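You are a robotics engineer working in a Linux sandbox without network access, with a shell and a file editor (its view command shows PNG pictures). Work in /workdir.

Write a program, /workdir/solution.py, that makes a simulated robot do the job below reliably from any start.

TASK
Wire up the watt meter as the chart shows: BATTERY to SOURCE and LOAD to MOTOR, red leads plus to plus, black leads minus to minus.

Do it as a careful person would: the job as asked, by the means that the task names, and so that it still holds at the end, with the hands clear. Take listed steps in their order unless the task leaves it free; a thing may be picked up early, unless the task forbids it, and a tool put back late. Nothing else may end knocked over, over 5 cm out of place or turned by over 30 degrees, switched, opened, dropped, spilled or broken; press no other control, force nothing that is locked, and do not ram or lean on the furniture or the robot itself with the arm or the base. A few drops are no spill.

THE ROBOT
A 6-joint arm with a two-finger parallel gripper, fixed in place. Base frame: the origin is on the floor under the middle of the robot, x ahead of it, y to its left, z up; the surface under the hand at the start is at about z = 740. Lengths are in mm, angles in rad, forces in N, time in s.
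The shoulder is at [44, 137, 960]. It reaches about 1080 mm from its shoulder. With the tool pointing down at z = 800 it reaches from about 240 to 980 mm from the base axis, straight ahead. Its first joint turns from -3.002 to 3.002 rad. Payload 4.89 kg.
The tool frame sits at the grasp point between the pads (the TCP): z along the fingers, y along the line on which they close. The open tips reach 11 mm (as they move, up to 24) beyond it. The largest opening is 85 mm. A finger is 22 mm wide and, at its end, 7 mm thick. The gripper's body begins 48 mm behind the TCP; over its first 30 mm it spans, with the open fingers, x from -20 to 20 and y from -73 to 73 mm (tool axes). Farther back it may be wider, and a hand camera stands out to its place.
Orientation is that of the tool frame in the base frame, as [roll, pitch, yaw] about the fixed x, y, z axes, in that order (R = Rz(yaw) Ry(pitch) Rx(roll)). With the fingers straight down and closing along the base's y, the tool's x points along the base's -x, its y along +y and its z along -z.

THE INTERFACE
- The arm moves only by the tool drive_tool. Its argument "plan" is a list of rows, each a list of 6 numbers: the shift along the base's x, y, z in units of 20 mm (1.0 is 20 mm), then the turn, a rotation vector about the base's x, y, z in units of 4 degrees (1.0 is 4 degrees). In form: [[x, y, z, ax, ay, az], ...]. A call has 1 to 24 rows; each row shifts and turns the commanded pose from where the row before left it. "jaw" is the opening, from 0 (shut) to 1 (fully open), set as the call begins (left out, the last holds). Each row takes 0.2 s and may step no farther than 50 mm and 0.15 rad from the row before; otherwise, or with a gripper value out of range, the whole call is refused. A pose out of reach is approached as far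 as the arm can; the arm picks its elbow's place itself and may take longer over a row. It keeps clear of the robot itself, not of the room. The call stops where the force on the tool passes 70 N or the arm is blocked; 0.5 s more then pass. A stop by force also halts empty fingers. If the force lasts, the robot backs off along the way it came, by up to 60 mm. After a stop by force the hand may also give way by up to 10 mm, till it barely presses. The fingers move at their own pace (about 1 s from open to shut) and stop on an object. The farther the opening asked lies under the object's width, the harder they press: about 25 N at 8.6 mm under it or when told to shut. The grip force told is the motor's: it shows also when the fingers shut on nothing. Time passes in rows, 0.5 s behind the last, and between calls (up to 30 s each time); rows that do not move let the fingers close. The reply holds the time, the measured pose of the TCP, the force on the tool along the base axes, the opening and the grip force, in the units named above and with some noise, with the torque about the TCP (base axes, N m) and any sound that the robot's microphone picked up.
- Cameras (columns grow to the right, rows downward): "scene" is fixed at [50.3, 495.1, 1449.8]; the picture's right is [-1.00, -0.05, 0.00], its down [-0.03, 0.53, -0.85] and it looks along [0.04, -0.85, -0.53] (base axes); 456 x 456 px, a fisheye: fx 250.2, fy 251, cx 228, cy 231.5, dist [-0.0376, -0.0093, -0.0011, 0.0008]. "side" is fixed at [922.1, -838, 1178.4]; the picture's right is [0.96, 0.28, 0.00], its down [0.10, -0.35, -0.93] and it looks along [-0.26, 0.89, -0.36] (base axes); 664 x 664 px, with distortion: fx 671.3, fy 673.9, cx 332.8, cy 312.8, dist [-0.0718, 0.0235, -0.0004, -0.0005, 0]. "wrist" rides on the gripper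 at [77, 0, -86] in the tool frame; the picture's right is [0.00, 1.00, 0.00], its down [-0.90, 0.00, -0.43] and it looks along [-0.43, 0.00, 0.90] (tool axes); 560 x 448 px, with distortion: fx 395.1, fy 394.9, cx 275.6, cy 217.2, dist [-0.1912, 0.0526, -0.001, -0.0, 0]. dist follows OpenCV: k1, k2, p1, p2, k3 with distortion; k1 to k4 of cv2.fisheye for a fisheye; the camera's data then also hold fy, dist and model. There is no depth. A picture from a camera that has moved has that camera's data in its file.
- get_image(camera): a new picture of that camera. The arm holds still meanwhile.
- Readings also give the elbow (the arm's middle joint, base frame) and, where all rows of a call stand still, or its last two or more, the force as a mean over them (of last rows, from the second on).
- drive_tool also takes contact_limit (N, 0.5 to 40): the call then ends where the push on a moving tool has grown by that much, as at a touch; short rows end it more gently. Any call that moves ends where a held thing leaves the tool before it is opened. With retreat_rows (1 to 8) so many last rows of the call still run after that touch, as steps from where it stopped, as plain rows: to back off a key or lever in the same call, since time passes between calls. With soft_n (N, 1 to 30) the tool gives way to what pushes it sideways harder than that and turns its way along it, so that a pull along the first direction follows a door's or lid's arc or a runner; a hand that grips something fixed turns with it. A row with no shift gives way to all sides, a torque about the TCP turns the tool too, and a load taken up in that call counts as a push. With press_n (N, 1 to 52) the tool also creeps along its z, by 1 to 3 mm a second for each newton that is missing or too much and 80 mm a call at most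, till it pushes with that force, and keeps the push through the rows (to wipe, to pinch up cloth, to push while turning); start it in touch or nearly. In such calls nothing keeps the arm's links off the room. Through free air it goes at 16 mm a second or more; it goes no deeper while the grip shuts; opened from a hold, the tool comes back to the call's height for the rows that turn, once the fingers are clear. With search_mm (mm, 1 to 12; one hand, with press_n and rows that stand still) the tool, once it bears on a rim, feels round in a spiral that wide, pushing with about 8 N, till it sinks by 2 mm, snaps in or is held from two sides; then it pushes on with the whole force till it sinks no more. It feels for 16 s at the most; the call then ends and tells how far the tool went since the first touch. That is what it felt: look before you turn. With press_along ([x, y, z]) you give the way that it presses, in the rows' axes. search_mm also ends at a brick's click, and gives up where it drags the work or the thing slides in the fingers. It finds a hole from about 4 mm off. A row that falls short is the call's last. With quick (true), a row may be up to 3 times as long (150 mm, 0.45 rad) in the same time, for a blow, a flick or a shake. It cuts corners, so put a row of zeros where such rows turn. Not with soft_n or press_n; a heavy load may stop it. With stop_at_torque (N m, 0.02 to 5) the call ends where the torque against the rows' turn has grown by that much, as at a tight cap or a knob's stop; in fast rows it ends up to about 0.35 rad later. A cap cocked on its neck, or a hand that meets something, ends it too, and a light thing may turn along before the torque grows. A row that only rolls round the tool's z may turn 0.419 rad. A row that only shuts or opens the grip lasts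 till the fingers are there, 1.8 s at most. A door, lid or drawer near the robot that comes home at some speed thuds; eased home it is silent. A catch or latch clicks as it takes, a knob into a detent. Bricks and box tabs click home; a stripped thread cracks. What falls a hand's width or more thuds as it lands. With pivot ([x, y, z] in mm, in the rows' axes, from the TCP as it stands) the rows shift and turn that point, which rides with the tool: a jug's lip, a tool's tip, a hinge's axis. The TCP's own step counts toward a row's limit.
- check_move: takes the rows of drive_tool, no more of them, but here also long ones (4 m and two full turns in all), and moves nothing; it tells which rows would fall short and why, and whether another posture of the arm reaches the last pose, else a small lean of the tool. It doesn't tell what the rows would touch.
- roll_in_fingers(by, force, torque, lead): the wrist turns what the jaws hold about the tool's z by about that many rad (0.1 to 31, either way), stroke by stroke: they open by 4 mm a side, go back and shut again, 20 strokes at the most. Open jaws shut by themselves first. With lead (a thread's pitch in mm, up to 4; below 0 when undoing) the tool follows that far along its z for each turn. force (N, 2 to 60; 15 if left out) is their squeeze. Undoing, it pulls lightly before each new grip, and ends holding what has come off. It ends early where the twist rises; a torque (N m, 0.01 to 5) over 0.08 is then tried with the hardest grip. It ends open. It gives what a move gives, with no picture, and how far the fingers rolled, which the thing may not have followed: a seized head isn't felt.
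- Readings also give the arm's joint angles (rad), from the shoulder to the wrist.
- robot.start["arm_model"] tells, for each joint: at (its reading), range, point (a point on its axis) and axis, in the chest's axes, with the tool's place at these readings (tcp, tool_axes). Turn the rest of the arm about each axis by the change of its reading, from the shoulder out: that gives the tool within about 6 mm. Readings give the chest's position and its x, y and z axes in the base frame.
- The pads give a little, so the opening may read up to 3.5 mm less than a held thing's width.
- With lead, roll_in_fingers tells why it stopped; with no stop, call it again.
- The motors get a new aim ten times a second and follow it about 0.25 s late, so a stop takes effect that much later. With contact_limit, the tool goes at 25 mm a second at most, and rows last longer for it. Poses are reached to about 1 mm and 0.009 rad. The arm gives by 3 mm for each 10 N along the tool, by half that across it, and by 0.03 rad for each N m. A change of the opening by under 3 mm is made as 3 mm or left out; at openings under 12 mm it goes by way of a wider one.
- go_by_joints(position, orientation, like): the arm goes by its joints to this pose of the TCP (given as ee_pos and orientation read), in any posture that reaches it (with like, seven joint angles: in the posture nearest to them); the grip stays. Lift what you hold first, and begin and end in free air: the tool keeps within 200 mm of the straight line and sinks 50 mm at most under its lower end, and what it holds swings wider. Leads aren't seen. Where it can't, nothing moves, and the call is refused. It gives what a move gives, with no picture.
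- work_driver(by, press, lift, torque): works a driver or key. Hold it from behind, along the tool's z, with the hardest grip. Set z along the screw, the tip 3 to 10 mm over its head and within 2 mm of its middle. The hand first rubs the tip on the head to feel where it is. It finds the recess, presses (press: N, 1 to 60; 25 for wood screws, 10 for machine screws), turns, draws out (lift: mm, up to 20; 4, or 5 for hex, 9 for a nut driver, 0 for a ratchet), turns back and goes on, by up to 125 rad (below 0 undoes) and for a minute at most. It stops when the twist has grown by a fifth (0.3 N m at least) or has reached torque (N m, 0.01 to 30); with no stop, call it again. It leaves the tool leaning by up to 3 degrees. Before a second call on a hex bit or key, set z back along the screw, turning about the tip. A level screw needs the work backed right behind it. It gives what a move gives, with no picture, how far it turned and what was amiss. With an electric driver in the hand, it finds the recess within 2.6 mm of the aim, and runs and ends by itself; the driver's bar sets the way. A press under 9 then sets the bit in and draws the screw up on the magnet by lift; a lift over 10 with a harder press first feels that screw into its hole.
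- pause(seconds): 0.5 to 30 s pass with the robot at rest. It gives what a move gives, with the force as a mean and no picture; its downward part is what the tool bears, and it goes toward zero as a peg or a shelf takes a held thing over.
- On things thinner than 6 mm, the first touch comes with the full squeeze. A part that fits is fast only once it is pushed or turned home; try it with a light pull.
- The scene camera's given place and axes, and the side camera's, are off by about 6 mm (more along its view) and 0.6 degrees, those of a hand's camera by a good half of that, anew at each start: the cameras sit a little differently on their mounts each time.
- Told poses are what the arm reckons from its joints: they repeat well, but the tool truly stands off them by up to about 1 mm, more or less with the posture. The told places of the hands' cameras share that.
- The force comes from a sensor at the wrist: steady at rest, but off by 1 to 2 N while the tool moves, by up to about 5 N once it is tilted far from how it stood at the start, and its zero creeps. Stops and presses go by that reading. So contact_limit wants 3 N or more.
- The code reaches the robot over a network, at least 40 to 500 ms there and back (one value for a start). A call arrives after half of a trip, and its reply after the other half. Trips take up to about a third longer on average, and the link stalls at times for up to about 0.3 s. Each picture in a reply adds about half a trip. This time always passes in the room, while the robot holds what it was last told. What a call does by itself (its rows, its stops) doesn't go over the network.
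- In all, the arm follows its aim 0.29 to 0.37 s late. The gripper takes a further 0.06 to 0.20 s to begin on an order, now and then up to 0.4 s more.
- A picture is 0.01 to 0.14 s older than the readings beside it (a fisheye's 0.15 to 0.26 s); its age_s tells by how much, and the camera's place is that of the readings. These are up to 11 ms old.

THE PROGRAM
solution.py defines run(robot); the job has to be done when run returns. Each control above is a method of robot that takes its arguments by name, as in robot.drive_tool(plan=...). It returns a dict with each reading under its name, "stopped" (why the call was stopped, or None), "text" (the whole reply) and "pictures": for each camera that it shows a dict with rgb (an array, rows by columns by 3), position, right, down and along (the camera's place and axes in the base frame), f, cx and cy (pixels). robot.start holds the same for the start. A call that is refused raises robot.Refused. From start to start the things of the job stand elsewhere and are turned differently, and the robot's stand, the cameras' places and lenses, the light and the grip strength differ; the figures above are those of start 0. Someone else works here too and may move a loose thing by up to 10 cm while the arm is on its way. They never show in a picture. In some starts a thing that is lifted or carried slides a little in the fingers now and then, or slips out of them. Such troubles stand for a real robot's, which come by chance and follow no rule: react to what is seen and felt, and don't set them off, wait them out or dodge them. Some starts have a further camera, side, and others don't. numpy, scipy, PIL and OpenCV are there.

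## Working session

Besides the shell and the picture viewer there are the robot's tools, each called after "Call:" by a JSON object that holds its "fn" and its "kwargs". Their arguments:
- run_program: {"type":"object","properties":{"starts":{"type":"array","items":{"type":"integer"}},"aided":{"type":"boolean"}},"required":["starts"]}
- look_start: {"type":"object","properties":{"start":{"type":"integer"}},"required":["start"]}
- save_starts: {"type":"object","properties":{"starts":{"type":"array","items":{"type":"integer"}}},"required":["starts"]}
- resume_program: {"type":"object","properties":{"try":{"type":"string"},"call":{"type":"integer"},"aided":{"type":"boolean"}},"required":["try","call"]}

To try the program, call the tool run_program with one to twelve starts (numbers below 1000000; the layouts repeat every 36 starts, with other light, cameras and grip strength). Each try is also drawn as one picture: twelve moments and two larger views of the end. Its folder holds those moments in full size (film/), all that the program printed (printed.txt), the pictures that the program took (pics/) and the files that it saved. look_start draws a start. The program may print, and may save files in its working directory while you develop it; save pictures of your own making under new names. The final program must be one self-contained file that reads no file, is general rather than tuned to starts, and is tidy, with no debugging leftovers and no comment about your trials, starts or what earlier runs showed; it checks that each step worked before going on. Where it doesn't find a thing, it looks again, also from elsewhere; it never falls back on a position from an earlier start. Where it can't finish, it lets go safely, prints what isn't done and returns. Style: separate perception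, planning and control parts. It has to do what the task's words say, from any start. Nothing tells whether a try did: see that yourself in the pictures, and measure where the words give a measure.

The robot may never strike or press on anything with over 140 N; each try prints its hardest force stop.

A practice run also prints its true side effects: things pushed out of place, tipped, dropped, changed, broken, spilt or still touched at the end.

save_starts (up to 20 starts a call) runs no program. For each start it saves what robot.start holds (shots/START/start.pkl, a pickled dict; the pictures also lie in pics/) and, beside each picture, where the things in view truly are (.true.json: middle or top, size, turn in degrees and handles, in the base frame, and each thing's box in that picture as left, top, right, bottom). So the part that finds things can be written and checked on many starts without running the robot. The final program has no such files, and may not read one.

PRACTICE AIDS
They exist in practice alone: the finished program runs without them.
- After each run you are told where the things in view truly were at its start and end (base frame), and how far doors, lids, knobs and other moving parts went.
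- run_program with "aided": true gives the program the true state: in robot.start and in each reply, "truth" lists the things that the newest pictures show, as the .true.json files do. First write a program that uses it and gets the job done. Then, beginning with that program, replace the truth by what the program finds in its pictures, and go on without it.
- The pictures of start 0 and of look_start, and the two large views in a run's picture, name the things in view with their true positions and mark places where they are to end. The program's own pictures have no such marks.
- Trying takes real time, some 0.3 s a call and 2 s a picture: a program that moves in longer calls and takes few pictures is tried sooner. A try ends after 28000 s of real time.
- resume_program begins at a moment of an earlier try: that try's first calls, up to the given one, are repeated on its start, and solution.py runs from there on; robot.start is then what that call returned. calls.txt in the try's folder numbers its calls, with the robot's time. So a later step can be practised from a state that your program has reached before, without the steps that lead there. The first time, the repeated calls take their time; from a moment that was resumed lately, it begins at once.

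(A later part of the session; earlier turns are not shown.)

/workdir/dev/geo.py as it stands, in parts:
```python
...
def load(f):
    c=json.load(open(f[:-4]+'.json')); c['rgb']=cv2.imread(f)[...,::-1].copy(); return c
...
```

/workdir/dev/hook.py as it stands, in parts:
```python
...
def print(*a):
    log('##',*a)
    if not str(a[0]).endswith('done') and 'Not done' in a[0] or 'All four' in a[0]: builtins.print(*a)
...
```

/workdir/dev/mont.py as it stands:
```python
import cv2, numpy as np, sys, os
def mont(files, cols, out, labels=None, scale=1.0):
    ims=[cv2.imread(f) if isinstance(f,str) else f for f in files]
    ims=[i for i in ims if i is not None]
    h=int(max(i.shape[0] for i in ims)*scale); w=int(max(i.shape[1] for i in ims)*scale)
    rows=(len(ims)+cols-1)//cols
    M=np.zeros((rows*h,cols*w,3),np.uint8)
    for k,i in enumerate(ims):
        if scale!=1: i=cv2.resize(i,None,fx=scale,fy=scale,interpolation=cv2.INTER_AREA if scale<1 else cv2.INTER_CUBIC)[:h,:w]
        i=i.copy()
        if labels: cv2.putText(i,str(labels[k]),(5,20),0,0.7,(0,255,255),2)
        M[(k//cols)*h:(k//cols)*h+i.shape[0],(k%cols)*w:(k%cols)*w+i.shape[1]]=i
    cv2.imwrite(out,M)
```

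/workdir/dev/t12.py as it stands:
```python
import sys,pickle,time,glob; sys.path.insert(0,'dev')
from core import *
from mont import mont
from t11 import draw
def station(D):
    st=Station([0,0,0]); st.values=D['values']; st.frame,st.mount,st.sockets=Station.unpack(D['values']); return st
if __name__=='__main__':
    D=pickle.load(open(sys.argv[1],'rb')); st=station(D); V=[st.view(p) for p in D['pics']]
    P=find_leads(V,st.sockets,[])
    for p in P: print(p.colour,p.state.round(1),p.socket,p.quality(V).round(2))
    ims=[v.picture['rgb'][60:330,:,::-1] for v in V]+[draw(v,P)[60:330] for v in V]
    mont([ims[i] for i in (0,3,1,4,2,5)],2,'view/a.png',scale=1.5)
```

```bash
cd /workdir; cat src/50_arm.py src/60_job.py
```

```text
# ======================================================================================
# Control: the arm
# ======================================================================================

class Arm:
    """Moves the tool and takes pictures; poses and forces are in the frame that is set."""

    def __init__(self, robot):
        self.robot, self.reading, self.frame = robot, robot.start, Pose()
        self.camera = self.pose.inverse @ View(robot.start["pictures"]["wrist"]).pose
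        self.snapped = False

    @property
    def pose(self):
        axes = Rotation.from_euler("xyz", self.reading["orientation"]).as_matrix()
        return self.frame.inverse @ Pose(np.array(self.reading["ee_pos"], float), axes)

    @property
    def force(self):
        return np.array(self.reading["force"], float) @ self.frame.R

    @property
    def opening(self):
        return self.reading["grip_width"]

    def picture(self):
        """A picture of the hand camera, with the corners of the fingers that it shows."""
        fingers = [self.frame @ self.pose @ corners(box) for box in hand_boxes(self.opening)]
        return dict(self.robot.get_image(camera="wrist")["pictures"]["wrist"], fingers=fingers)

    def rows(self, poses, step=40.0, turn_step=0.12):
        rows = []
        for start, end in zip([self.pose, *poses], poses):
            shift, spin = (self.frame @ start).way_to(self.frame @ end)
            count = int(max(np.linalg.norm(shift) / step, np.linalg.norm(spin) / turn_step)) + 1
            rows += [(np.r_[shift / 20, np.degrees(spin) / 4] / count).tolist()] * count
        return rows

    def can_reach(self, *poses, margin=10.0):
        base = self.frame.inverse.p
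        farther = [pose.shifted(margin * unit((pose.p - base) * (1, 1, 0))) for pose in poses]
        return not self.robot.check_move(plan=self.rows(farther, 500, 1.0)).get("would fall short")

    def drive(self, rows, **options):
        """Runs the rows; False if something stopped them."""
        for first in range(0, len(rows), 24):
            self.reading = self.robot.drive_tool(plan=rows[first:first + 24], **options)
            self.snapped |= "snap" in str(self.reading.get("heard"))
            if self.reading["stopped"]:
                return False
        return True

    def go(self, *poses, step=40.0, **options):
        """Goes through the poses in straight lines and comes to rest; True if the last one was reached."""
        if not self.drive(self.rows([*poses, poses[-1]], step), **options):
            return False
        shift, spin = self.pose.way_to(poses[-1])
        return np.linalg.norm(shift) < 8 and np.linalg.norm(spin) < 0.06

    def shift(self, by, step=40.0, **options):
        return self.drive(self.rows([self.pose.shifted(by)], step), **options)

    def swing(self, pivot, rotation):
        """Turns the tool about a point."""
        turned = Pose(pivot + rotation @ (self.pose.p - pivot), rotation @ self.pose.R)
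        return self.drive(self.rows([turned], turn_step=0.02))

    def set_jaws(self, opening):
        self.drive([[0.0] * 6], jaw=min(opening / 85, 1.0))

    def looking_from(self, place, heading=0.0, tilt=0.0, roll=0.0):
        axes = hand_axes(heading, tilt, roll)
        return Pose(np.asarray(place, float) - axes @ self.camera.p, axes)

    def looking_at(self, target, distance, heading=0.0, tilt=0.0):
        line_of_sight = hand_axes(heading, tilt) @ self.camera.R @ Z
        return self.looking_from(target - distance * line_of_sight, heading, tilt)


# ======================================================================================
# Control: the job
# ======================================================================================

SEARCH_AZIMUTHS = (0, 35, 70, 35, 0, -35, -70)
SOCKET_LOOKS = ((-110, 330, -15, 10), (-175, 210, 30, 15), (-110, 210, -35, 15), (0, 200, 0, 25),
                (90, 210, 35, 15), (150, 210, -35, 20))            # x looked at, distance, heading, tilt
SURVEY_LOOKS = ((-180, -155, 420, -12, 0), (-45, -155, 420, -12, 3), (90, -155, 420, -12, 10))
FURTHER_LOOKS = ((-200, -290, 360, -12, 0), (-40, -290, 360, -12, 0), (120, -290, 360, -12, 10))
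CARRY_HEIGHT = 60.0
STANDOFF = 58.0      # of a held pin from its socket, while it is looked at
GIVE = 0.3           # mm that the arm yields per N
LIGHT_PUSH, FIRM_PUSH = 17.0, 32.0
MOST_STEPS = 32


class Setback(Exception):
    """A step didn't work out; a new look tells how to go on."""


class Job:
    def __init__(self, robot):
        self.robot, self.arm, self.station = robot, Arm(robot), None
        self.open = CHART     # the connections not yet seen to be made
        self.joined = []      # pairs of sockets that were last given or seen with the two ends of one lead
        self.tried = []       # earlier steps
        self.trail = []       # poses that a held plug has come through

    # ---- looking

    def look(self):
        return self.station.view(self.arm.picture())

    def meter_guesses(self):
        for picture in sorted(self.robot.start["pictures"].values(), key=lambda picture: -picture["f"]):
            yield find_meter(View(picture))
        for azimuth in SEARCH_AZIMUTHS:
            self.arm.frame = Pose()
            self.arm.go(Pose(turn(Z, azimuth) @ [560, 0, 1110], hand_axes(azimuth - 90, 10)))
            yield find_meter(View(self.arm.picture()))

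    def measure_station(self):
        arm = self.arm
        for guess in filter(lambda place: place is not None, self.meter_guesses()):
            arm.frame = bench_frame(guess)
            arm.go(arm.looking_from([0, -170, 420]))
            view = View(arm.picture())
            place = find_meter(view)
            place = find_socket_row(view, guess if place is None else place)
            if place is None:
                continue
            self.station = Station(place)
            self.station.add(view.picture)
            for x, distance, heading, tilt in SOCKET_LOOKS:
                arm.frame = self.station.frame
                arm.go(arm.looking_at(x * X + SOCKET_HEIGHT * Z, distance, heading, tilt))
                self.station.add(arm.picture())
            arm.frame = self.station.frame
            if self.station.is_measured():
                return True
        return False

    def survey(self, aside):
        """The plugs, from a row of views; from a second row as well if a lead isn't seen whole."""
        arm, views = self.arm, []
        for looks in (SURVEY_LOOKS, FURTHER_LOOKS):
            for *place, tilt, roll in sorted(looks, reverse=bool(arm.pose.p[0] > -45)):
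                arm.go(arm.looking_from(place + aside * X, 0, tilt, roll), jaw=1.0)
                views.append(self.look())
            plugs = find_leads(views, self.station.sockets, self.joined)
            if sum(plug.partner is not None for plug in plugs) == len(SOCKETS):
                break
        self.joined = [{plug.socket, plug.partner.socket} for plug in plugs
                       if plug.partner and plug.socket and plug.partner.socket]
        self.open = open_connections(plugs)
        return plugs

    def plug_below(self, plug):
        """The plug under the hand, as a close picture shows it."""
        view = self.look()
        if plug.middle[2] < PLUG_RADIUS + 2 and abs(plug.state[4]) < 6:
            plug = Plug(plug.colour, plug.state * (1, 1, 0, 1, 0) + (0, 0, PLUG_RADIUS, 0, 0))
        seen = plug.fitted([view], leeway=(15, 15, 0.3, 40, 1))
        if seen.quality([view])[0] < 0.3 or np.linalg.norm(seen.tip - plug.tip) > 8:
            raise Setback("the plug has moved")
        return seen

    def held_plug(self, expected):
        """The plug in the fingers, in the tool frame, as a new picture shows it."""
        view, pose = self.look(), self.arm.pose
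        plug = expected.seen_from(pose.inverse).fitted([view], leeway=(6, 6, 1.5, 4, 20))
        if min(plug.quality([view])) < 0.2:
            raise Setback("the plug isn't seen in the fingers")
        return plug.seen_from(pose)

    # ---- handling

    def travel(self, *poses, **options):
        if not self.arm.go(*poses, **options):
            raise Setback(self.arm.reading["stopped"] or "a pose is out of reach")

    def holds_plug(self):
        return 8.5 < self.arm.opening < 13.5

    def check_hold(self):
        if not self.holds_plug():
            raise Setback("the fingers don't hold the plug alone")

    def hover(self, step):
        self.travel(step.poses()[0], jaw=step.grasp.opening / 85)

    def take_hold(self, pose):
        arm = self.arm
        self.travel(pose @ Pose(-55 * Z), step=15)
        self.travel(pose @ Pose(-10 * Z), step=5, contact_limit=5)
        arm.go(pose @ Pose(1.5 * Z), step=1.2, contact_limit=3)
        if (pose.inverse @ arm.pose).p[2] < -3:
            raise Setback("something lies under the fingers")
        arm.set_jaws(0)
        arm.snapped = False

    def pick_up(self, step):
        """Returns the plug in the tool frame."""
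        self.hover(step)
        plug = step.plug if step.plug.socket else self.plug_below(step.plug)
        self.take_hold(step.grasp.pose(plug))
        self.check_hold()
        held = plug.seen_from(self.arm.pose)
        return Plug.pointing(held.colour, held.tip * (1, 0, 1), unit(held.axis * (1, 0, 1)))

    def carry_to(self, pose):
        self.trail.append(self.arm.pose)
        self.travel(pose, step=12, contact_limit=8)
        self.check_hold()

    def pull_out(self, shift):
        self.travel(self.arm.pose.shifted(shift), step=2, contact_limit=35)
        self.check_hold()

    def carry(self, held, socket):
        """Brings the held plug in front of the socket; returns the roll with which the arm reaches it."""
        arm = self.arm
        ends = {roll: aiming_pose(held, socket + PIN * Y, roll) for roll in ROLLS}
        roll = next((roll for roll, end in ends.items() if arm.can_reach(end, end @ Pose(-HOVER * Z))), ROLLS[-1])
        middle = arm.pose @ held.middle
        ahead = aiming_pose(held, socket - STANDOFF * Y, roll)
        self.carry_to(arm.pose.shifted([0, min(0, -60 - middle[1]), CARRY_HEIGHT - middle[2]]))
        self.carry_to(ahead.shifted((CARRY_HEIGHT - SOCKET_HEIGHT) * Z))
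        self.carry_to(ahead)
        self.trail.append(arm.pose)
        return roll

    def insert(self, held, socket, roll):
        """Sets the pin into the hole; returns the plug as it then sits in the fingers."""
        arm = self.arm
        for rise in (0.8, 3.5, -2, 6):
            held = self.held_plug(held)
            aim = socket + rise * Z
            self.travel(aiming_pose(held, aim - 7 * Y, roll), step=5, contact_limit=8)
            self.check_hold()
            arm.go(aiming_pose(held, aim + 8 * Y, roll), step=1.2, contact_limit=12)
            self.check_hold()
            if (arm.pose @ held.tip)[1] > 4:
                self.trail.clear()
                return held
            self.travel(aiming_pose(held, socket - STANDOFF * Y, roll), step=12)
        raise Setback("the pin doesn't find the hole")

    def push(self, held, limit):
        """Pushes bit by bit up to the limit; a plug that has snapped in is only pushed to its stop."""
        arm = self.arm
        while -arm.force[1] < (LIGHT_PUSH if arm.snapped else limit) and (arm.pose @ held.tip)[1] < PIN + 3:
            if not (self.holds_plug() and arm.shift(2 * Y, step=1.1)):
                break

    def wiggle(self, socket):
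        for axis, angle in ((X, 3), (Z, 2)):
            if self.holds_plug() and not self.arm.snapped:
                for part in (1, -2, 1):
                    self.arm.swing(socket, turn(axis, part * angle))

    def push_home(self, held, socket):
        arm = self.arm
        self.push(held, LIGHT_PUSH)
        for _ in range(2):
            if not arm.snapped:
                self.wiggle(socket)
                self.push(held, FIRM_PUSH)
        arm.shift(GIVE * min(arm.force[1], 0) * Y)
        if not arm.snapped:
            raise Setback("the plug hasn't snapped in")

    def plug_in(self, step):
        socket = self.station.sockets[step.socket]
        held = self.pick_up(step)
        if step.plug.socket != step.socket:
            if step.plug.socket:
                self.pull_out(step.shift)
            else:
                self.carry_to(self.arm.pose.shifted(step.shift))
            held = self.insert(held, socket, self.carry(held, socket))
            if step.plug.partner.socket:
                self.joined.append({step.socket, step.plug.partner.socket})
        self.push_home(held, socket)

    def drag(self, step):
        arm = self.arm
        self.hover(step)
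        self.take_hold(step.grasp.pose(step.plug))
        if not 1 < arm.opening < 6:
            raise Setback("the fingers don't hold the cable alone")
        self.travel(arm.pose.shifted(2 * Z), arm.pose.shifted(step.shift + 2 * Z), step=5, contact_limit=5)

    def let_go(self):
        """Opens the fingers and lifts the hand; a plug that is still in the air is first put back."""
        arm = self.arm
        if self.trail and arm.opening > 2:
            arm.go(*reversed(self.trail), step=12, contact_limit=8)
        self.trail.clear()
        arm.set_jaws(max(22, arm.opening + 4))
        above = arm.pose @ Pose(np.clip(arm.pose.p[2] - 125, -HOVER, 0) * Z)
        arm.go(above, step=5, contact_limit=8)
        if arm.reading["stopped"]:
            arm.set_jaws(16)    # slips a cable off the knuckles
            arm.go(above, step=5, contact_limit=20)

    # ---- the whole

    def next_step(self):
        """Looks, if need be from several places, until a step is found or the job is seen to be done."""
        for aside in (0, 45, -45):
            plugs = self.survey(aside)
            if not self.open:
                return None
            for step in possible_steps(plugs, self.tried):
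                if self.arm.can_reach(*step.poses()):
                    return step
        return None

    def do(self, step):
        name = step.socket or f"dragging a {step.plug.colour} plug clear"
        self.tried.append(step)
        try:
            if step.socket:
                self.plug_in(step)
            else:
                self.drag(step)
            print(f"{name}: done")
        except (Setback, self.robot.Refused) as trouble:
            print(f"{name}: {trouble}")
        finally:
            self.let_go()

    def wire_up(self):
        if not self.measure_station():
            print("The meter and its sockets weren't found.")
            return
        while (step := self.next_step()) and len(self.tried) < MOST_STEPS:
            self.do(step)


def run(robot):
    job = Job(robot)
    try:
        job.wire_up()
    except robot.Refused as refusal:
        print(f"The robot refused a move: {refusal}")
    for one, other in job.open:
        print(f"Not done: the {colour_of(one)} lead from {one} to {other}.")
    if not job.open:
        print("All four leads are plugged in as the chart shows.")
```

```bash
cd /workdir; cat dev/hook.py; cat dev/scramble.py; cat dev/inject2.py; ls runs/021_start80; grep -n "stopped" runs/021_start80/log.txt | cut -c1-260 | head -60
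```

```text
# ---------------- development logging ----------------
import pickle, time, builtins
np.set_printoptions(suppress=True,precision=1,linewidth=220)
LOG=None; CALLS=[0]
def log(*a):
    global LOG
    LOG=LOG or open('log.txt','w'); builtins.print(*a,file=LOG); LOG.flush()
def print(*a):
    log('##',*a)
    if not str(a[0]).endswith('done') and 'Not done' in a[0] or 'All four' in a[0]: builtins.print(*a)
class Spy:
    def __init__(s,r): s.r=r; s.start=r.start; s.truth=None; s.Refused=r.Refused
    def __getattr__(s,k):
        def f(**kw):
            CALLS[0]+=1; r=getattr(s.r,k)(**kw)
            if k=='get_image': s.truth=r.get('truth')
            return r
        return f
_drive=Arm.drive
def drive(s,rows,**o):
    r=_drive(s,rows,**o); l=s.reading
    if s.pose.p[2]<130 or l['stopped']:
        log('   c%d'%CALLS[0],'t',l['t'],s.pose.p,'F',s.force,'w',l['grip_width'],l['grasp_force'],o or '',(l['stopped'] or '').replace('the force on the tool','F')[:90],l.get('heard',''))
    return r
Arm.drive=drive
def desc(p): return f"{p.colour[0]}{p.state}{p.socket or ''}"
_fl=find_leads; NS=[0]
def find_leads(views,sockets,joined):
    t=time.process_time(); P=_fl(views,sockets,joined); NS[0]+=1
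    pickle.dump(dict(values=JOB[0].station.values,pics=[v.picture for v in views],truth=JOB[0].arm.robot.truth),open('s%02d.pkl'%NS[0],'wb'))
    log('SURVEY',NS[0],'call',CALLS[0],'cpu %.1f'%(time.process_time()-t),len(P),'plugs; seated',[(p.socket[0]+p.socket[-1],round(float(p.tip[1]),1),round(float(p.quality(views)[0]),2)) for p in P if p.socket],'unpaired',sum(p.partner is None for p in P))
    return P
_do=Job.do
def do(s,st):
    B=Balls.along_leads([p for p in LAST[0] if p is not st.plug])
    log('STEP',desc(st.plug),'->',st.socket or 'DRAG %s'%st.shift,tuple(vars(st.grasp).values()),'cost %.1f room %.1f'%(st.cost,st.grasp.room(st.plug,B)),'covered',B.cover(st.plug),'call',CALLS[0]); return _do(s,st)
Job.do=do
_ps=possible_steps; LAST=[0]
def possible_steps(plugs,*a):
    LAST[0]=plugs; t=time.process_time(); r=_ps(plugs,*a); log('   plan cpu %.1f'%(time.process_time()-t),len(r)); return r
_hp=Job.held_plug; NH=[0]
def held_plug(s,e):
    _look=s.look
    def look():
        v=_look(); NH[0]+=1; pickle.dump(dict(values=s.station.values,pic=v.picture,pose=(s.arm.pose.p,s.arm.pose.R),exp=(e.colour,e.state),truth=s.arm.robot.truth),open('h%02d.pkl'%NH[0],'wb')); return v
    s.look=look
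    try: h=_hp(s,e)
    finally: del s.look
    R=hand_axes(0,TILT)
    log('   held',NH[0],'tip',R@h.tip,'expected',R@e.tip,'angles',angles_of(R@h.axis)); return h
Job.held_plug=held_plug
_init=Job.__init__; JOB=[0]
def init(s,r): _init(s,Spy(r)); JOB[0]=s
Job.__init__=init
_ms=Job.measure_station
def ms(s):
    r=_ms(s)
    if r: log('STATION',s.station.values[:7],s.station.values[7:10]*1000,'res %.2f'%(np.abs(s.station.misfit(s.station.values)[:-31]).mean()*.7))
    return r
Job.measure_station=ms
_sw=Arm.swing
def sw(s,*a):
    log('   WIGGLE'); return _sw(s,*a)
Arm.swing=sw

# ---------------- scrambled layouts ----------------
_ms2=Job.measure_station
def ms2(s):
    ok=_ms2(s); r=np.random.default_rng(int(s.robot.start['pictures']['wrist']['rgb'].sum())+1)
    for k in range(3):
        P=s.survey(0); P=[p for p in P if p.partner]; r.shuffle(P)
        for p in P:
            g=Grasp(int(r.choice([33,90,135,160])),22); B=Balls.along_leads([o for o in P if o is not p])
            if g.room(p,B)<3 or g.room(p,SOLIDS)<5: continue
            sh=r.uniform(60,100)*direction(r.uniform(0,360)); a=g.pose(p); e=Pose(a.p+sh+4*Z,turn(Z,r.uniform(-50,50))@a.R); m=p.middle+sh
            if not (-215<m[0]<215 and -150<m[1]<-45 and -225<e.p[1]<-75 and abs(e.p[0])<220): continue
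            st=Step(p,g,sh,None,0)
            if not s.arm.can_reach(*st.poses(),e): continue
            log('## SCRAMBLE',desc(p),g.along,sh)
            try:
                s.hover(st); s.take_hold(a); s.travel(s.arm.pose.shifted(20*Z),e.shifted(20*Z),e,step=8,contact_limit=5)
            except Setback as t: log('   scramble',t)
            s.let_go(); break
    return ok
Job.measure_station=ms2

# ---------------- fault injection ----------------
RNG=[None]; FAULT=[None]; LEFT=[2]
_plug_in=Job.plug_in
def plug_in(s,step):
    if RNG[0] is None: RNG[0]=np.random.default_rng(int(s.robot.start['pictures']['wrist']['rgb'].sum()))
    r=RNG[0]; FAULT[0]=None
    if LEFT[0] and not step.plug.socket and r.random()<0.3:
        FAULT[0]=r.choice(['drop','drop','shallow']); LEFT[0]-=1
        if FAULT[0]=='wrong':
            taken={p.socket for p in LAST[0]}; ps=step.plug.partner.socket
            c=[n for n in SOCKETS if colour_of(n)==step.plug.colour and n not in taken and n!=step.socket and (not ps or abs(SOCKETS[n]-SOCKETS[ps])<150)]
            if c: step.socket=str(r.choice(c))
        log('## FAULT',FAULT[0],step.socket)
    return _plug_in(s,step)
Job.plug_in=plug_in
_ph=Job.push_home
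def push_home(s,*a):
    if FAULT[0]=='shallow': return
    return _ph(s,*a)
Job.push_home=push_home
_tr=Job.travel
def travel(s,*poses,**o):
    if FAULT[0]=='drop' and len(s.trail)==3:
        a=s.arm.pose; sh,sp=a.way_to(poses[0]); k=RNG[0].uniform(0.2,1)
        _tr(s,Pose(a.p+k*sh,Rotation.from_rotvec(k*sp).as_matrix()@a.R),**o); s.arm.set_jaws(24); s.arm.set_jaws(0); FAULT[0]=None; return
    return _tr(s,*poses,**o)
Job.travel=travel
calls.txt
film
film.png
h01.pkl
h02.pkl
h03.pkl
h04.pkl
h05.pkl
h06.pkl
h07.pkl
h08.pkl
h09.pkl
log.txt
pics
printed.txt
s01.pkl
s02.pkl
s03.pkl
s04.pkl
s05.pkl
s06.pkl
s07.pkl
s08.pkl
s09.pkl
s10.pkl
s11.pkl
s12.pkl
s13.pkl
s14.pkl
s15.pkl
s16.pkl
s17.pkl
s18.pkl
s19.pkl
s20.pkl
s21.pkl
s22.pkl
s23.pkl
s24.pkl
solution.py
11:   c27 t 47.0 [ -33.8 -131.6   37.2] F [1.3 1.3 2.4] w 12.0 30.8 {'contact_limit': 5} stopped in row 18: F changed by as much as was asked; the commanded pose now lies on the r 
12:   scramble stopped in row 18: the force on the tool changed by as much as was asked; the commanded pose now lies on the row's line, as far along as the tool got
20:   c40 t 71.7 [   4.6 -175.5   25.5] F [0.4 0.7 1.7] w 22.3 0.0 {'contact_limit': 3} stopped in row 11: F changed by as much as was asked; the commanded pose now lies on the r 
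30:   c55 t 106.0 [  65.9 -101.8   25.7] F [0.  0.  1.5] w 21.6 0.1 {'contact_limit': 3} stopped in row 12: F changed by as much as was asked; the commanded pose now lies on the r 
32:   c57 t 113.5 [ -10.2 -112.6   33.1] F [1.1 0.9 0.8] w 2.9 30.9 {'contact_limit': 5} stopped in row 17: F changed by as much as was asked; the commanded pose now lies on the r 
33:   scramble stopped in row 17: the force on the tool changed by as much as was asked; the commanded pose now lies on the row's line, as far along as the tool got
97:   c136 t 257.3 [-151.9  -83.3   25.5] F [-0.1  0.6  1.8] w 24.0 0.1 {'contact_limit': 3} stopped in row 12: F changed by as much as was asked; the commanded pose now lies on the r 
141:   c189 t 349.9 [-197.4  -91.6   25.5] F [0.6 0.6 0.8] w 24.4 0.0 {'contact_limit': 3} stopped in row 11: F changed by as much as was asked; the commanded pose now lies on the r 
168:   c221 t 404.8 [ -50.6 -100.2   28.4] F [0.6 0.4 1.6] w 18.4 0.1 {'contact_limit': 3} stopped in row 9: F changed by as much as was asked; the commanded pose now lies on the ro 
222:   c284 t 514.8 [ 82.7 -48.7  53.6] F [ 0.6 -0.1  1.6] w 19.6 0.0 {'contact_limit': 5} stopped in row 8: F changed by as much as was asked; the commanded pose now lies on the ro 
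223:## dragging a red plug clear: stopped in row 8: the force on the tool changed by as much as was asked; the commanded pose now lies on the row's line, as far along as the tool got
232:   c297 t 539.7 [-13.4 -94.3  25.6] F [0.6 1.  1. ] w 19.6 0.1 {'contact_limit': 3} stopped in row 11: F changed by as much as was asked; the commanded pose now lies on the r 
244:   c312 t 571.1 [106.2 -56.8  25.6] F [-0.7  1.6  1.7] w 20.8 0.0 {'contact_limit': 3} stopped in row 12: F changed by as much as was asked; the commanded pose now lies on the r 
256:   c327 t 600.5 [122.6 -71.9  25.5] F [0.4 0.9 2. ] w 20.4 0.2 {'contact_limit': 3} stopped in row 12: F changed by as much as was asked; the commanded pose now lies on the r 
261:   c331 t 609.3 [ 137.6 -108.9   69.7] F [ 0.5  5.6 -1. ] w 21.1 0.0 {'contact_limit': 8} stopped in row 11: F changed by as much as was asked; the commanded pose now lies on the r 
264:   c334 t 619.6 [115.6 -80.1 150.5] F [  4.7  10.6 -13.3] w 37.6 0.0 {'jaw': 1.0} stopped in row 4: F passed its limit at 113 N (the readings are from after the stop); the  
271:   c344 t 637.7 [ 142.3 -138.3   25.7] F [-0.1  0.5  2.1] w 19.6 0.1 {'contact_limit': 3} stopped in row 11: F changed by as much as was asked; the commanded pose now lies on the r 
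336:   c423 t 781.0 [177.7 -76.   25.3] F [1.3 0.8 2. ] w 19.9 0.2 {'contact_limit': 3} stopped in row 11: F changed by as much as was asked; the commanded pose now lies on the r 
347:   c437 t 807.0 [175.5 -77.9  25.5] F [-0.8  0.6  1.3] w 19.9 0.2 {'contact_limit': 3} stopped in row 11: F changed by as much as was asked; the commanded pose now lies on the r 
358:   c451 t 832.1 [141.9 -58.8  28.8] F [0.6 0.1 1.8] w 20.4 0.5 {'contact_limit': 3} stopped in row 9: F changed by as much as was asked; the commanded pose now lies on the ro 
381:   c480 t 885.8 [ 106.3 -135.5   25.4] F [-0.5  0.8  2.1] w 23.6 0.0 {'contact_limit': 3} stopped in row 11: F changed by as much as was asked; the commanded pose now lies on the r 
397:   c501 t 922.7 [ 177.4 -100.4   25.4] F [0.7 0.1 2. ] w 24.4 0.1 {'contact_limit': 3} stopped in row 11: F changed by as much as was asked; the commanded pose now lies on the r 
```

```bash
cd /workdir; sed -n 250,270p runs/021_start80/log.txt | cut -c1-240; echo; grep -n -B12 -A6 "passed its limit" runs/021_start82/log.txt | cut -c1-240
```

```text
SURVEY 14 call 322 cpu 1.5 8 plugs; seated [('B+', 16.3, 0.63), ('S+', 16.2, 0.68), ('B-', 16.2, 0.77), ('S-', 16.2, 0.8), ('L-', 16.0, 0.76), ('M-', 16.7, 0.78)] unpaired 0
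   plan cpu 0.6 192
STEP r[105.1 -27.7   6.5  20.   -3.1] -> DRAG [ 12.  -32.9  -0. ] (75, 20, 0.0, 0.0) cost 25.9 room 18.4 covered False call 323
   c324 t 593.1 [126.4 -82.9  89. ] F [0.1 1.2 1.6] w 20.4 0.0 {'jaw': 0.23529411764705882}  
   c325 t 594.4 [125.2 -79.6  80.1] F [0.8 0.5 0.4] w 20.4 0.1   
   c326 t 597.4 [123.3 -73.9  35.9] F [0.4 0.8 0.7] w 20.4 0.0 {'contact_limit': 5}  
   c327 t 600.5 [122.6 -71.9  25.5] F [0.4 0.9 2. ] w 20.4 0.2 {'contact_limit': 3} stopped in row 12: F changed by as much as was asked; the commanded pose now lies on the r 
   c328 t 602.1 [122.6 -71.9  25.5] F [0.1 0.4 1.4] w 2.9 31.0 {'jaw': 0.0}  
   c329 t 605.0 [ 134.9 -104.8   28.1] F [0.5 0.5 0.4] w 2.9 30.7 {'contact_limit': 5}  
## dragging a red plug clear: done
   c330 t 606.4 [ 134.8 -104.4   27.4] F [-0.1  1.1  0.3] w 21.6 0.1 {'jaw': 0.25882352941176473}  
   c331 t 609.3 [ 137.6 -108.9   69.7] F [ 0.5  5.6 -1. ] w 21.1 0.0 {'contact_limit': 8} stopped in row 11: F changed by as much as was asked; the commanded pose now lies on the r 
   c332 t 615.2 [ 137.4 -111.1   70.3] F [-0.5  4.6  0.1] w 14.4 0.1 {'jaw': 0.18823529411764706}  
   c333 t 617.2 [ 137.  -111.1   87.8] F [-1.9 13.8 -5.2] w 14.4 0.1 {'contact_limit': 20}  
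   c334 t 619.6 [115.6 -80.1 150.5] F [  4.7  10.6 -13.3] w 37.6 0.0 {'jaw': 1.0} stopped in row 4: F passed its limit at 113 N (the readings are from after the stop); the  
SURVEY 15 call 339 cpu 1.7 8 plugs; seated [('B+', 16.3, 0.64), ('S+', 16.7, 0.69), ('B-', 16.5, 0.78), ('S-', 16.2, 0.79), ('L-', 15.0, 0.81), ('M-', 23.5, 0.46)] unpaired 0
   plan cpu 0.7 198
STEP r[118.4 -58.8   6.5  18.8  -1.2] -> DRAG [  35.4 -104.2   -0. ] (110, 20, 0.0, 0.0) cost 20.2 room 8.1 covered False call 340
   c341 t 630.3 [ 144.9 -149.9   89.3] F [0.  0.7 1.2] w 19.6 0.1 {'jaw': 0.23529411764705882}  
   c342 t 631.6 [ 144.5 -147.7   80.4] F [-0.2  0.8  1.3] w 19.6 0.0   
   c343 t 634.6 [ 141.8 -139.9   35.3] F [0.3 0.8 1.3] w 19.6 0.0 {'contact_limit': 5}  

300-STEP b[-156.4  -34.7    6.2   44.    -1.2] -> DRAG [-79.1 -76.4  -0. ] (90, 20, 0.0, 0.0) cost 17.9 room 9.6 covered True call 379
301-   c380 t 654.3 [-112.1  -92.4   90.3] F [0.6 0.8 1.7] w 20.3 0.1 {'jaw': 0.23529411764705882}  
302-   c381 t 655.4 [-113.1  -91.4   80.2] F [0.3 0.6 1.6] w 20.3 0.0   
303-   c382 t 658.4 [-117.4  -84.4   34.5] F [0.4 0.8 1.8] w 20.3 0.0 {'contact_limit': 5}  
304-   c383 t 661.1 [-117.7  -82.3   25.7] F [0.2 0.5 3.4] w 20.3 0.0 {'contact_limit': 3}  
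305-   c384 t 662.7 [-117.7  -82.5   25.7] F [-0.4  0.3  4.9] w 2.5 41.6 {'jaw': 0.0}  
306-   c385 t 665.7 [-147.2 -110.3   28.4] F [-0.   2.7  1.7] w 2.5 41.6 {'contact_limit': 5} stopped in row 12: F changed by as much as was asked; the commanded pose now lies on the r 
307-## dragging a black plug clear: stopped in row 12: the force on the tool changed by as much as was asked; the commanded pose now lies on the row's line, as far along as the tool got
308-   c386 t 667.0 [-146.5 -108.8   27.8] F [3.  6.5 2.8] w 22.8 0.0 {'jaw': 0.25882352941176473}  
309-   c387 t 669.4 [-144.6 -111.2   59.3] F [1.5 6.7 0.5] w 22.4 0.1 {'contact_limit': 8} stopped in row 9: F changed by as much as was asked; the commanded pose now lies on the ro 
310-   c388 t 671.3 [-144.6 -111.7   59.3] F [1.4 5.2 1.1] w 16.0 0.0 {'jaw': 0.18823529411764706}  
311-   c389 t 673.7 [-143.2 -113.6   87.5] F [ 2.  21.5 -7.8] w 16.7 0.0 {'contact_limit': 20}  
312:   c390 t 675.0 [-155.1 -102.8  143.9] F [0.6 0.3 0.5] w 76.0 0.1 {'jaw': 1.0} stopped in row 4: F passed its limit at 106 N (the readings are from after the stop); the  pop
313-SURVEY 17 call 395 cpu 1.7 8 plugs; seated [('B+', 22.8, 0.59), ('L+', 16.0, 0.69), ('M+', 16.0, 0.76), ('B-', 16.0, 0.6), ('L-', 16.2, 0.73), ('M-', 16.5, 0.73)] unpaired 0
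314-   plan cpu 0.3 49
315-STEP b[-165.7  -46.3    8.    15.6   -0.6] -> SOURCE - (33, 24, 0, 0.0) cost 35.2 room -6.2 covered True call 400
316-   c401 t 684.5 [-161.5  -61.    91.3] F [0.8 0.6 1.8] w 23.6 0.1 {'jaw': 0.2823529411764706}  
317-   c403 t 685.8 [-163.1  -59.6   82. ] F [0.3 1.  2. ] w 23.6 0.1   
318-   c404 t 688.6 [-164.2  -52.8   37.7] F [0.1 0.6 2.1] w 23.6 0.1 {'contact_limit': 5}  
```

```bash
cd /workdir; ls runs/021_start80/pics | head -80 | tr '\n' ' '; ls runs/021_start80/film; cat dev/t17.py; sed -n 330,340p runs/021_start80/calls.txt | cut -c1-200
```

```text
000_scene.json 000_scene.png 000_side.json 000_side.png 000_wrist.json 000_wrist.png 002_wrist.json 002_wrist.png 004_wrist.json 004_wrist.png 007_wrist.json 007_wrist.png 010_wrist.json 010_wrist.png 012_wrist.json 012_wrist.png 015_wrist.json 015_wrist.png 017_wrist.json 017_wrist.png 020_wrist.json 020_wrist.png 022_wrist.json 022_wrist.png 024_wrist.json 024_wrist.png 039_wrist.json 039_wrist.png 041_wrist.json 041_wrist.png 043_wrist.json 043_wrist.png 058_wrist.json 058_wrist.png 061_wrist.json 061_wrist.png 063_wrist.json 063_wrist.png 078_wrist.json 078_wrist.png 080_wrist.json 080_wrist.png 082_wrist.json 082_wrist.png 086_wrist.json 086_wrist.png 098_wrist.json 098_wrist.png 116_wrist.json 116_wrist.png 118_wrist.json 118_wrist.png 120_wrist.json 120_wrist.png 124_wrist.json 124_wrist.png 136_wrist.json 136_wrist.png 154_wrist.json 154_wrist.png 156_wrist.json 156_wrist.png 158_wrist.json 158_wrist.png 162_wrist.json 162_wrist.png 173_wrist.json 173_wrist.png 190_wrist.json 190_wrist.png 192_wrist.json 192_wrist.png 194_wrist.json 194_wrist.png 197_wrist.json 197_wrist.png 213_wrist.json 213_wrist.png 215_wrist.json 215_wrist.png 00_0s.png
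01_37s.png
02_68s.png
03_113s.png
04_167s.png
05_237s.png
06_294s.png
07_411s.png
08_568s.png
09_746s.png
10_830s.png
11_963s.png
import sys,pickle,time,glob; sys.path.insert(0,'dev')
from core import *
from t12 import station
from t11 import draw
from mont import mont
np.set_printoptions(suppress=True,precision=1,linewidth=200)
# usage: x0 x1 files...   (rectified crop of the view nearest to the middle)
x0,x1=map(float,sys.argv[1:3]); ims=[]
for f in sys.argv[3:]:
    D=pickle.load(open(f,'rb')); st=station(D); V=[st.view(p) for p in D['pics']]; P=find_leads(V,st.sockets,[])
    v=min(V[:3],key=lambda v:abs(v.pose.p[0]-(x0+x1)/2))
    G=grid(np.arange(30,-290,-0.6),np.arange(x0,x1,0.6),[15])[:,:,0][...,[1,0,2]]
    im=np.ascontiguousarray(v.sample(np.asarray(v.picture['rgb'],np.float32),G).astype(np.uint8)[...,::-1])
    def px(q):
        c=v.pose.p; q=c+(q-c)*((15-c[2])/(q[...,2:]-c[2])); return np.stack([(q[...,0]-x0)/0.6,(30-q[...,1])/0.6],-1)
    for p in P:
        for q in px(p.at([0,16,43,54])): cv2.circle(im,tuple(q.round().astype(int)),2,(0,255,0),-1)
        for q in px(p.cable): cv2.circle(im,tuple(q.round().astype(int)),1,(255,255,0),-1)
    cv2.putText(im,f[-14:-4],(5,425),0,0.5,(255,0,0),1); ims.append(im)
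    if D['truth']:
        T=[st.frame.inverse@t['centre'] for t in D['truth'] if 'plug' in t['name']]
        print(f[-14:-4],len(P),[(p.socket[0]+p.socket[-1],round(float(p.tip[1]),1),round(float(min(T,key=lambda t:np.linalg.norm(t-p.middle))[1]+28),1)) for p in P if p.socket])
mont(ims,max(1,min(len(ims),int(1700/((x1-x0)/0.6)))),'view/a.png')
330 606.4 s drive_tool
331 609.3 s drive_tool
332 615.2 s drive_tool
333 617.2 s drive_tool
334 619.6 s drive_tool
335 619.7 s get_image
336 622.1 s drive_tool
337 622.3 s get_image
338 624.2 s drive_tool
339 624.4 s get_image
340 627.0 s check_move
```

```bash
cd /workdir; python3 - <<'E'
import cv2,numpy as np
a=[cv2.imread(f'runs/021_start80/pics/{n}_wrist.png') for n in ('322','335')]
import glob
print(sorted(glob.glob('runs/021_start80/pics/3[123]*.png')),sorted(glob.glob('runs/021_start82/pics/3[789]*.png')))
b=[cv2.imread(f) for f in sorted(glob.glob('runs/021_start82/pics/3[789]*.png'))]
a=[x for x in a if x is not None]
ims=(a+b)[:9]
while len(ims)%3: ims.append(np.zeros_like(ims[0]))
cv2.imwrite('view/a.png',np.vstack([np.hstack(ims[i:i+3]) for i in range(0,len(ims),3)]))
E
```

```text
['runs/021_start80/pics/317_wrist.png', 'runs/021_start80/pics/319_wrist.png', 'runs/021_start80/pics/321_wrist.png', 'runs/021_start80/pics/330_wrist.png', 'runs/021_start80/pics/332_wrist.png', 'runs/021_start80/pics/334_wrist.png'] ['runs/021_start82/pics/373_wrist.png', 'runs/021_start82/pics/375_wrist.png', 'runs/021_start82/pics/377_wrist.png', 'runs/021_start82/pics/389_wrist.png', 'runs/021_start82/pics/391_wrist.png', 'runs/021_start82/pics/393_wrist.png', 'runs/021_start82/pics/396_wrist.png'][ WARN:0@0.008] global loadsave.cpp:275 findDecoder imread_('runs/021_start80/pics/322_wrist.png'): can't open/read file: check file path/integrity
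[ WARN:0@0.008] global loadsave.cpp:275 findDecoder imread_('runs/021_start80/pics/335_wrist.png'): can't open/read file: check file path/integrity
```

View /workdir/view/a.png

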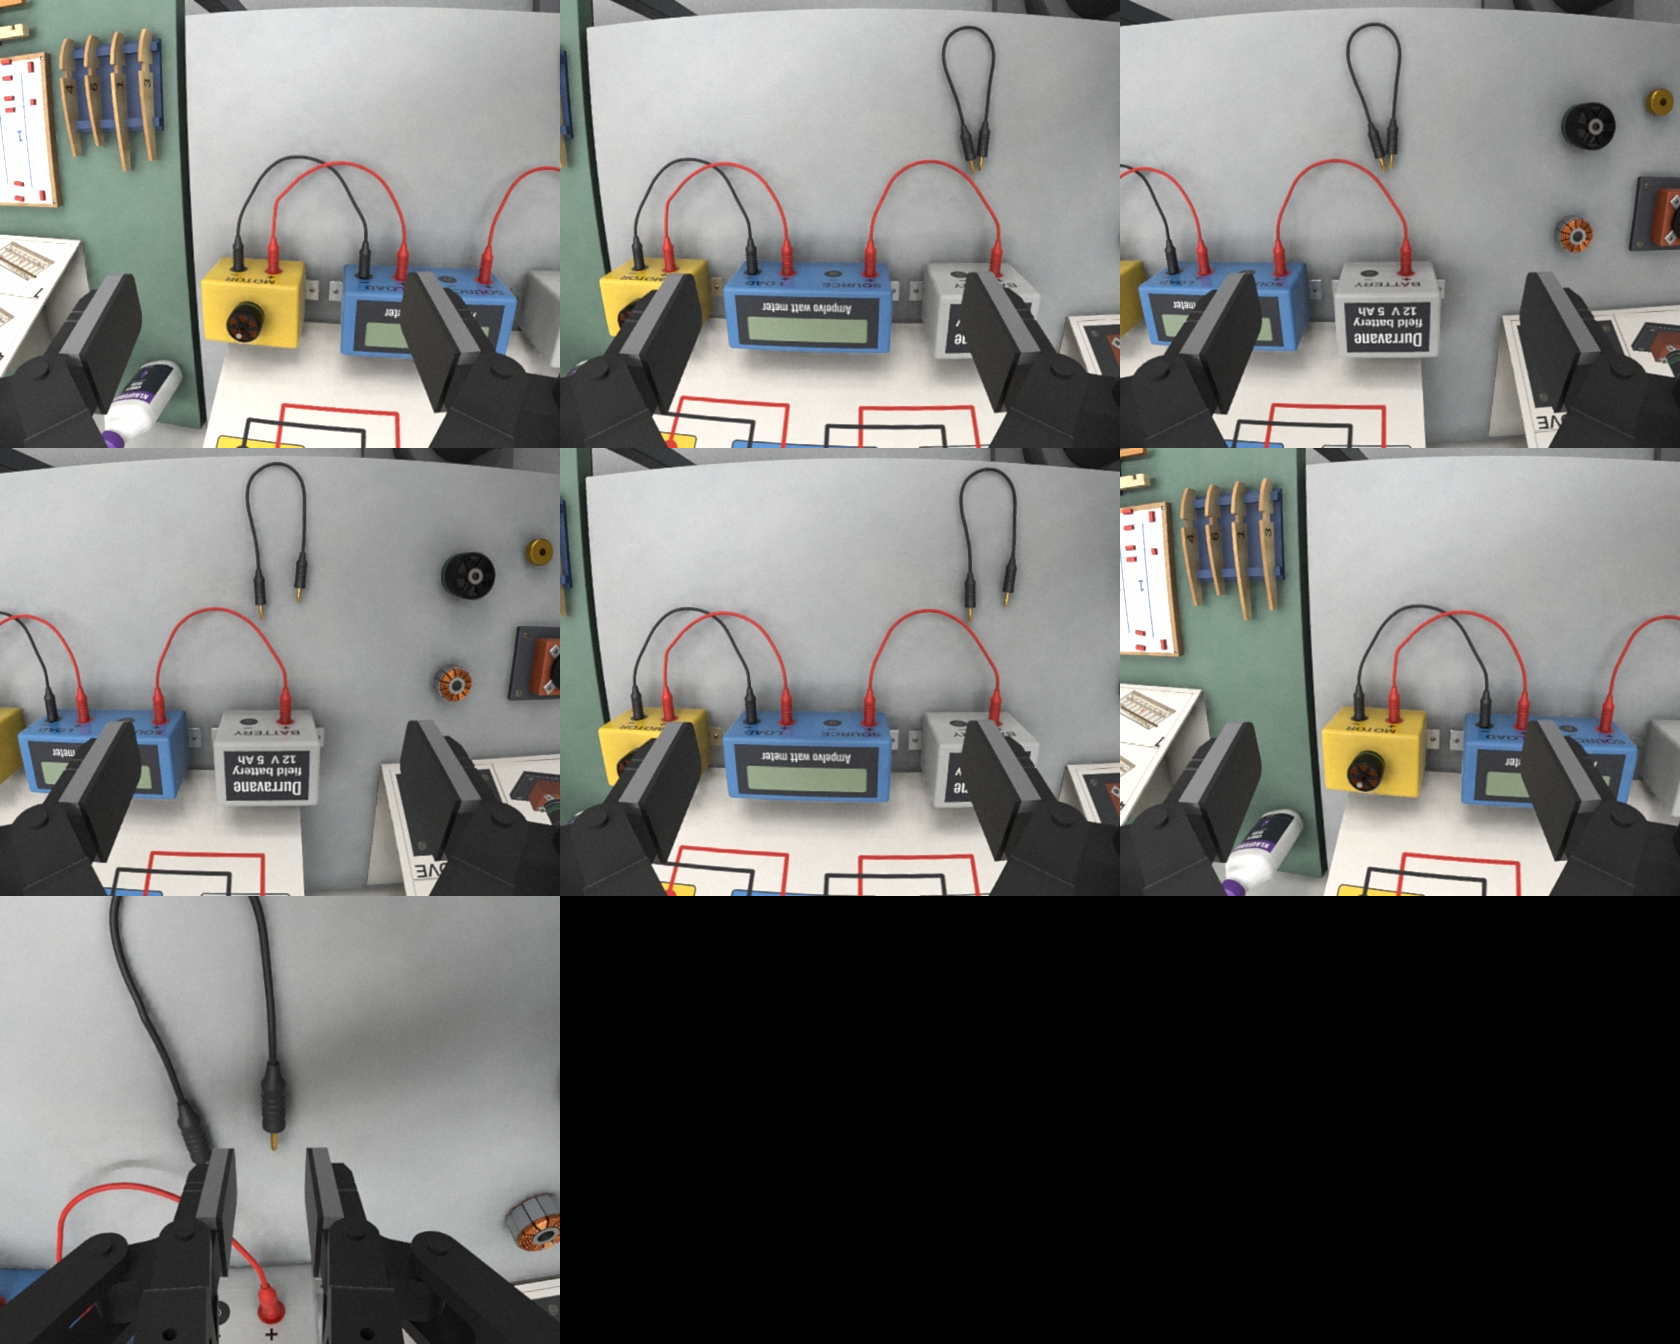

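```bash
cd /workdir; python3 - <<'E'
import cv2,numpy as np,json,glob
for r,pat in (('80','3[123]*'),('82','3[6789]*')):
  for f in sorted(glob.glob(f'runs/021_start{r}/pics/{pat}.json')):
    print(f,json.load(open(f)).get('position'))
E
sed -n 384,396p runs/021_start82/calls.txt
```

```text
runs/021_start80/pics/317_wrist.json [789.6, -272.6, 1160.5]
runs/021_start80/pics/319_wrist.json [694.5, -175.4, 1159.8]
runs/021_start80/pics/321_wrist.json [599.4, -82.2, 1159.9]
runs/021_start80/pics/330_wrist.json [789.8, -272.3, 1160.8]
runs/021_start80/pics/332_wrist.json [695.3, -176.6, 1159.8]
runs/021_start80/pics/334_wrist.json [599.6, -81.4, 1159.9]
runs/021_start82/pics/373_wrist.json [790.7, -272.0, 1160.0]
runs/021_start82/pics/375_wrist.json [695.0, -177.1, 1160.2]
runs/021_start82/pics/377_wrist.json [599.1, -81.0, 1159.6]
runs/021_start82/pics/389_wrist.json [599.2, -82.6, 1159.7]
runs/021_start82/pics/391_wrist.json [696.1, -177.0, 1160.6]
runs/021_start82/pics/393_wrist.json [789.7, -271.4, 1159.8]
runs/021_start82/pics/396_wrist.json [497.2, -126.5, 898.4]
384 662.7 s drive_tool
385 665.7 s drive_tool
386 667.0 s drive_tool
387 669.4 s drive_tool
388 671.3 s drive_tool
389 673.7 s drive_tool
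390 675.0 s drive_tool
391 675.0 s get_image
392 677.2 s drive_tool
393 677.3 s get_image
394 679.1 s drive_tool
395 679.2 s get_image
396 681.4 s check_move
```

```bash
cd /workdir; python3 - <<'E'
import cv2,numpy as np,json,glob
out=[]
for r,c in (('80',335),('82',391)):
  L=[l.split() for l in open(f'runs/021_start{r}/calls.txt') if l[0].isdigit()]
  k=[int(l[0]) for l in L if l[-1]=='get_image'].index(c)
  F=sorted(glob.glob(f'runs/021_start{r}/pics/*_wrist.png'))[1:]
  print(k,len(F),F[k-1:k+2],[json.load(open(f[:-3]+'json'))['position'] for f in F[k-1:k+2]])
  out.append(np.hstack([cv2.imread(f) for f in (F[k-2],F[k],F[k+1])]))
cv2.imwrite('view/a.png',np.vstack(out))
E
```

```text
62 99 ['runs/021_start80/pics/366_wrist.png', 'runs/021_start80/pics/380_wrist.png', 'runs/021_start80/pics/382_wrist.png'] [[599.3, -81.6, 1159.9], [817.6, -302.8, 972.1], [694.6, -176.8, 1167.1]]
71 112 ['runs/021_start82/pics/427_wrist.png', 'runs/021_start82/pics/441_wrist.png', 'runs/021_start82/pics/443_wrist.png'] [[790.0, -272.9, 1160.3], [622.1, -138.1, 965.0], [695.5, -175.9, 1160.0]]
```

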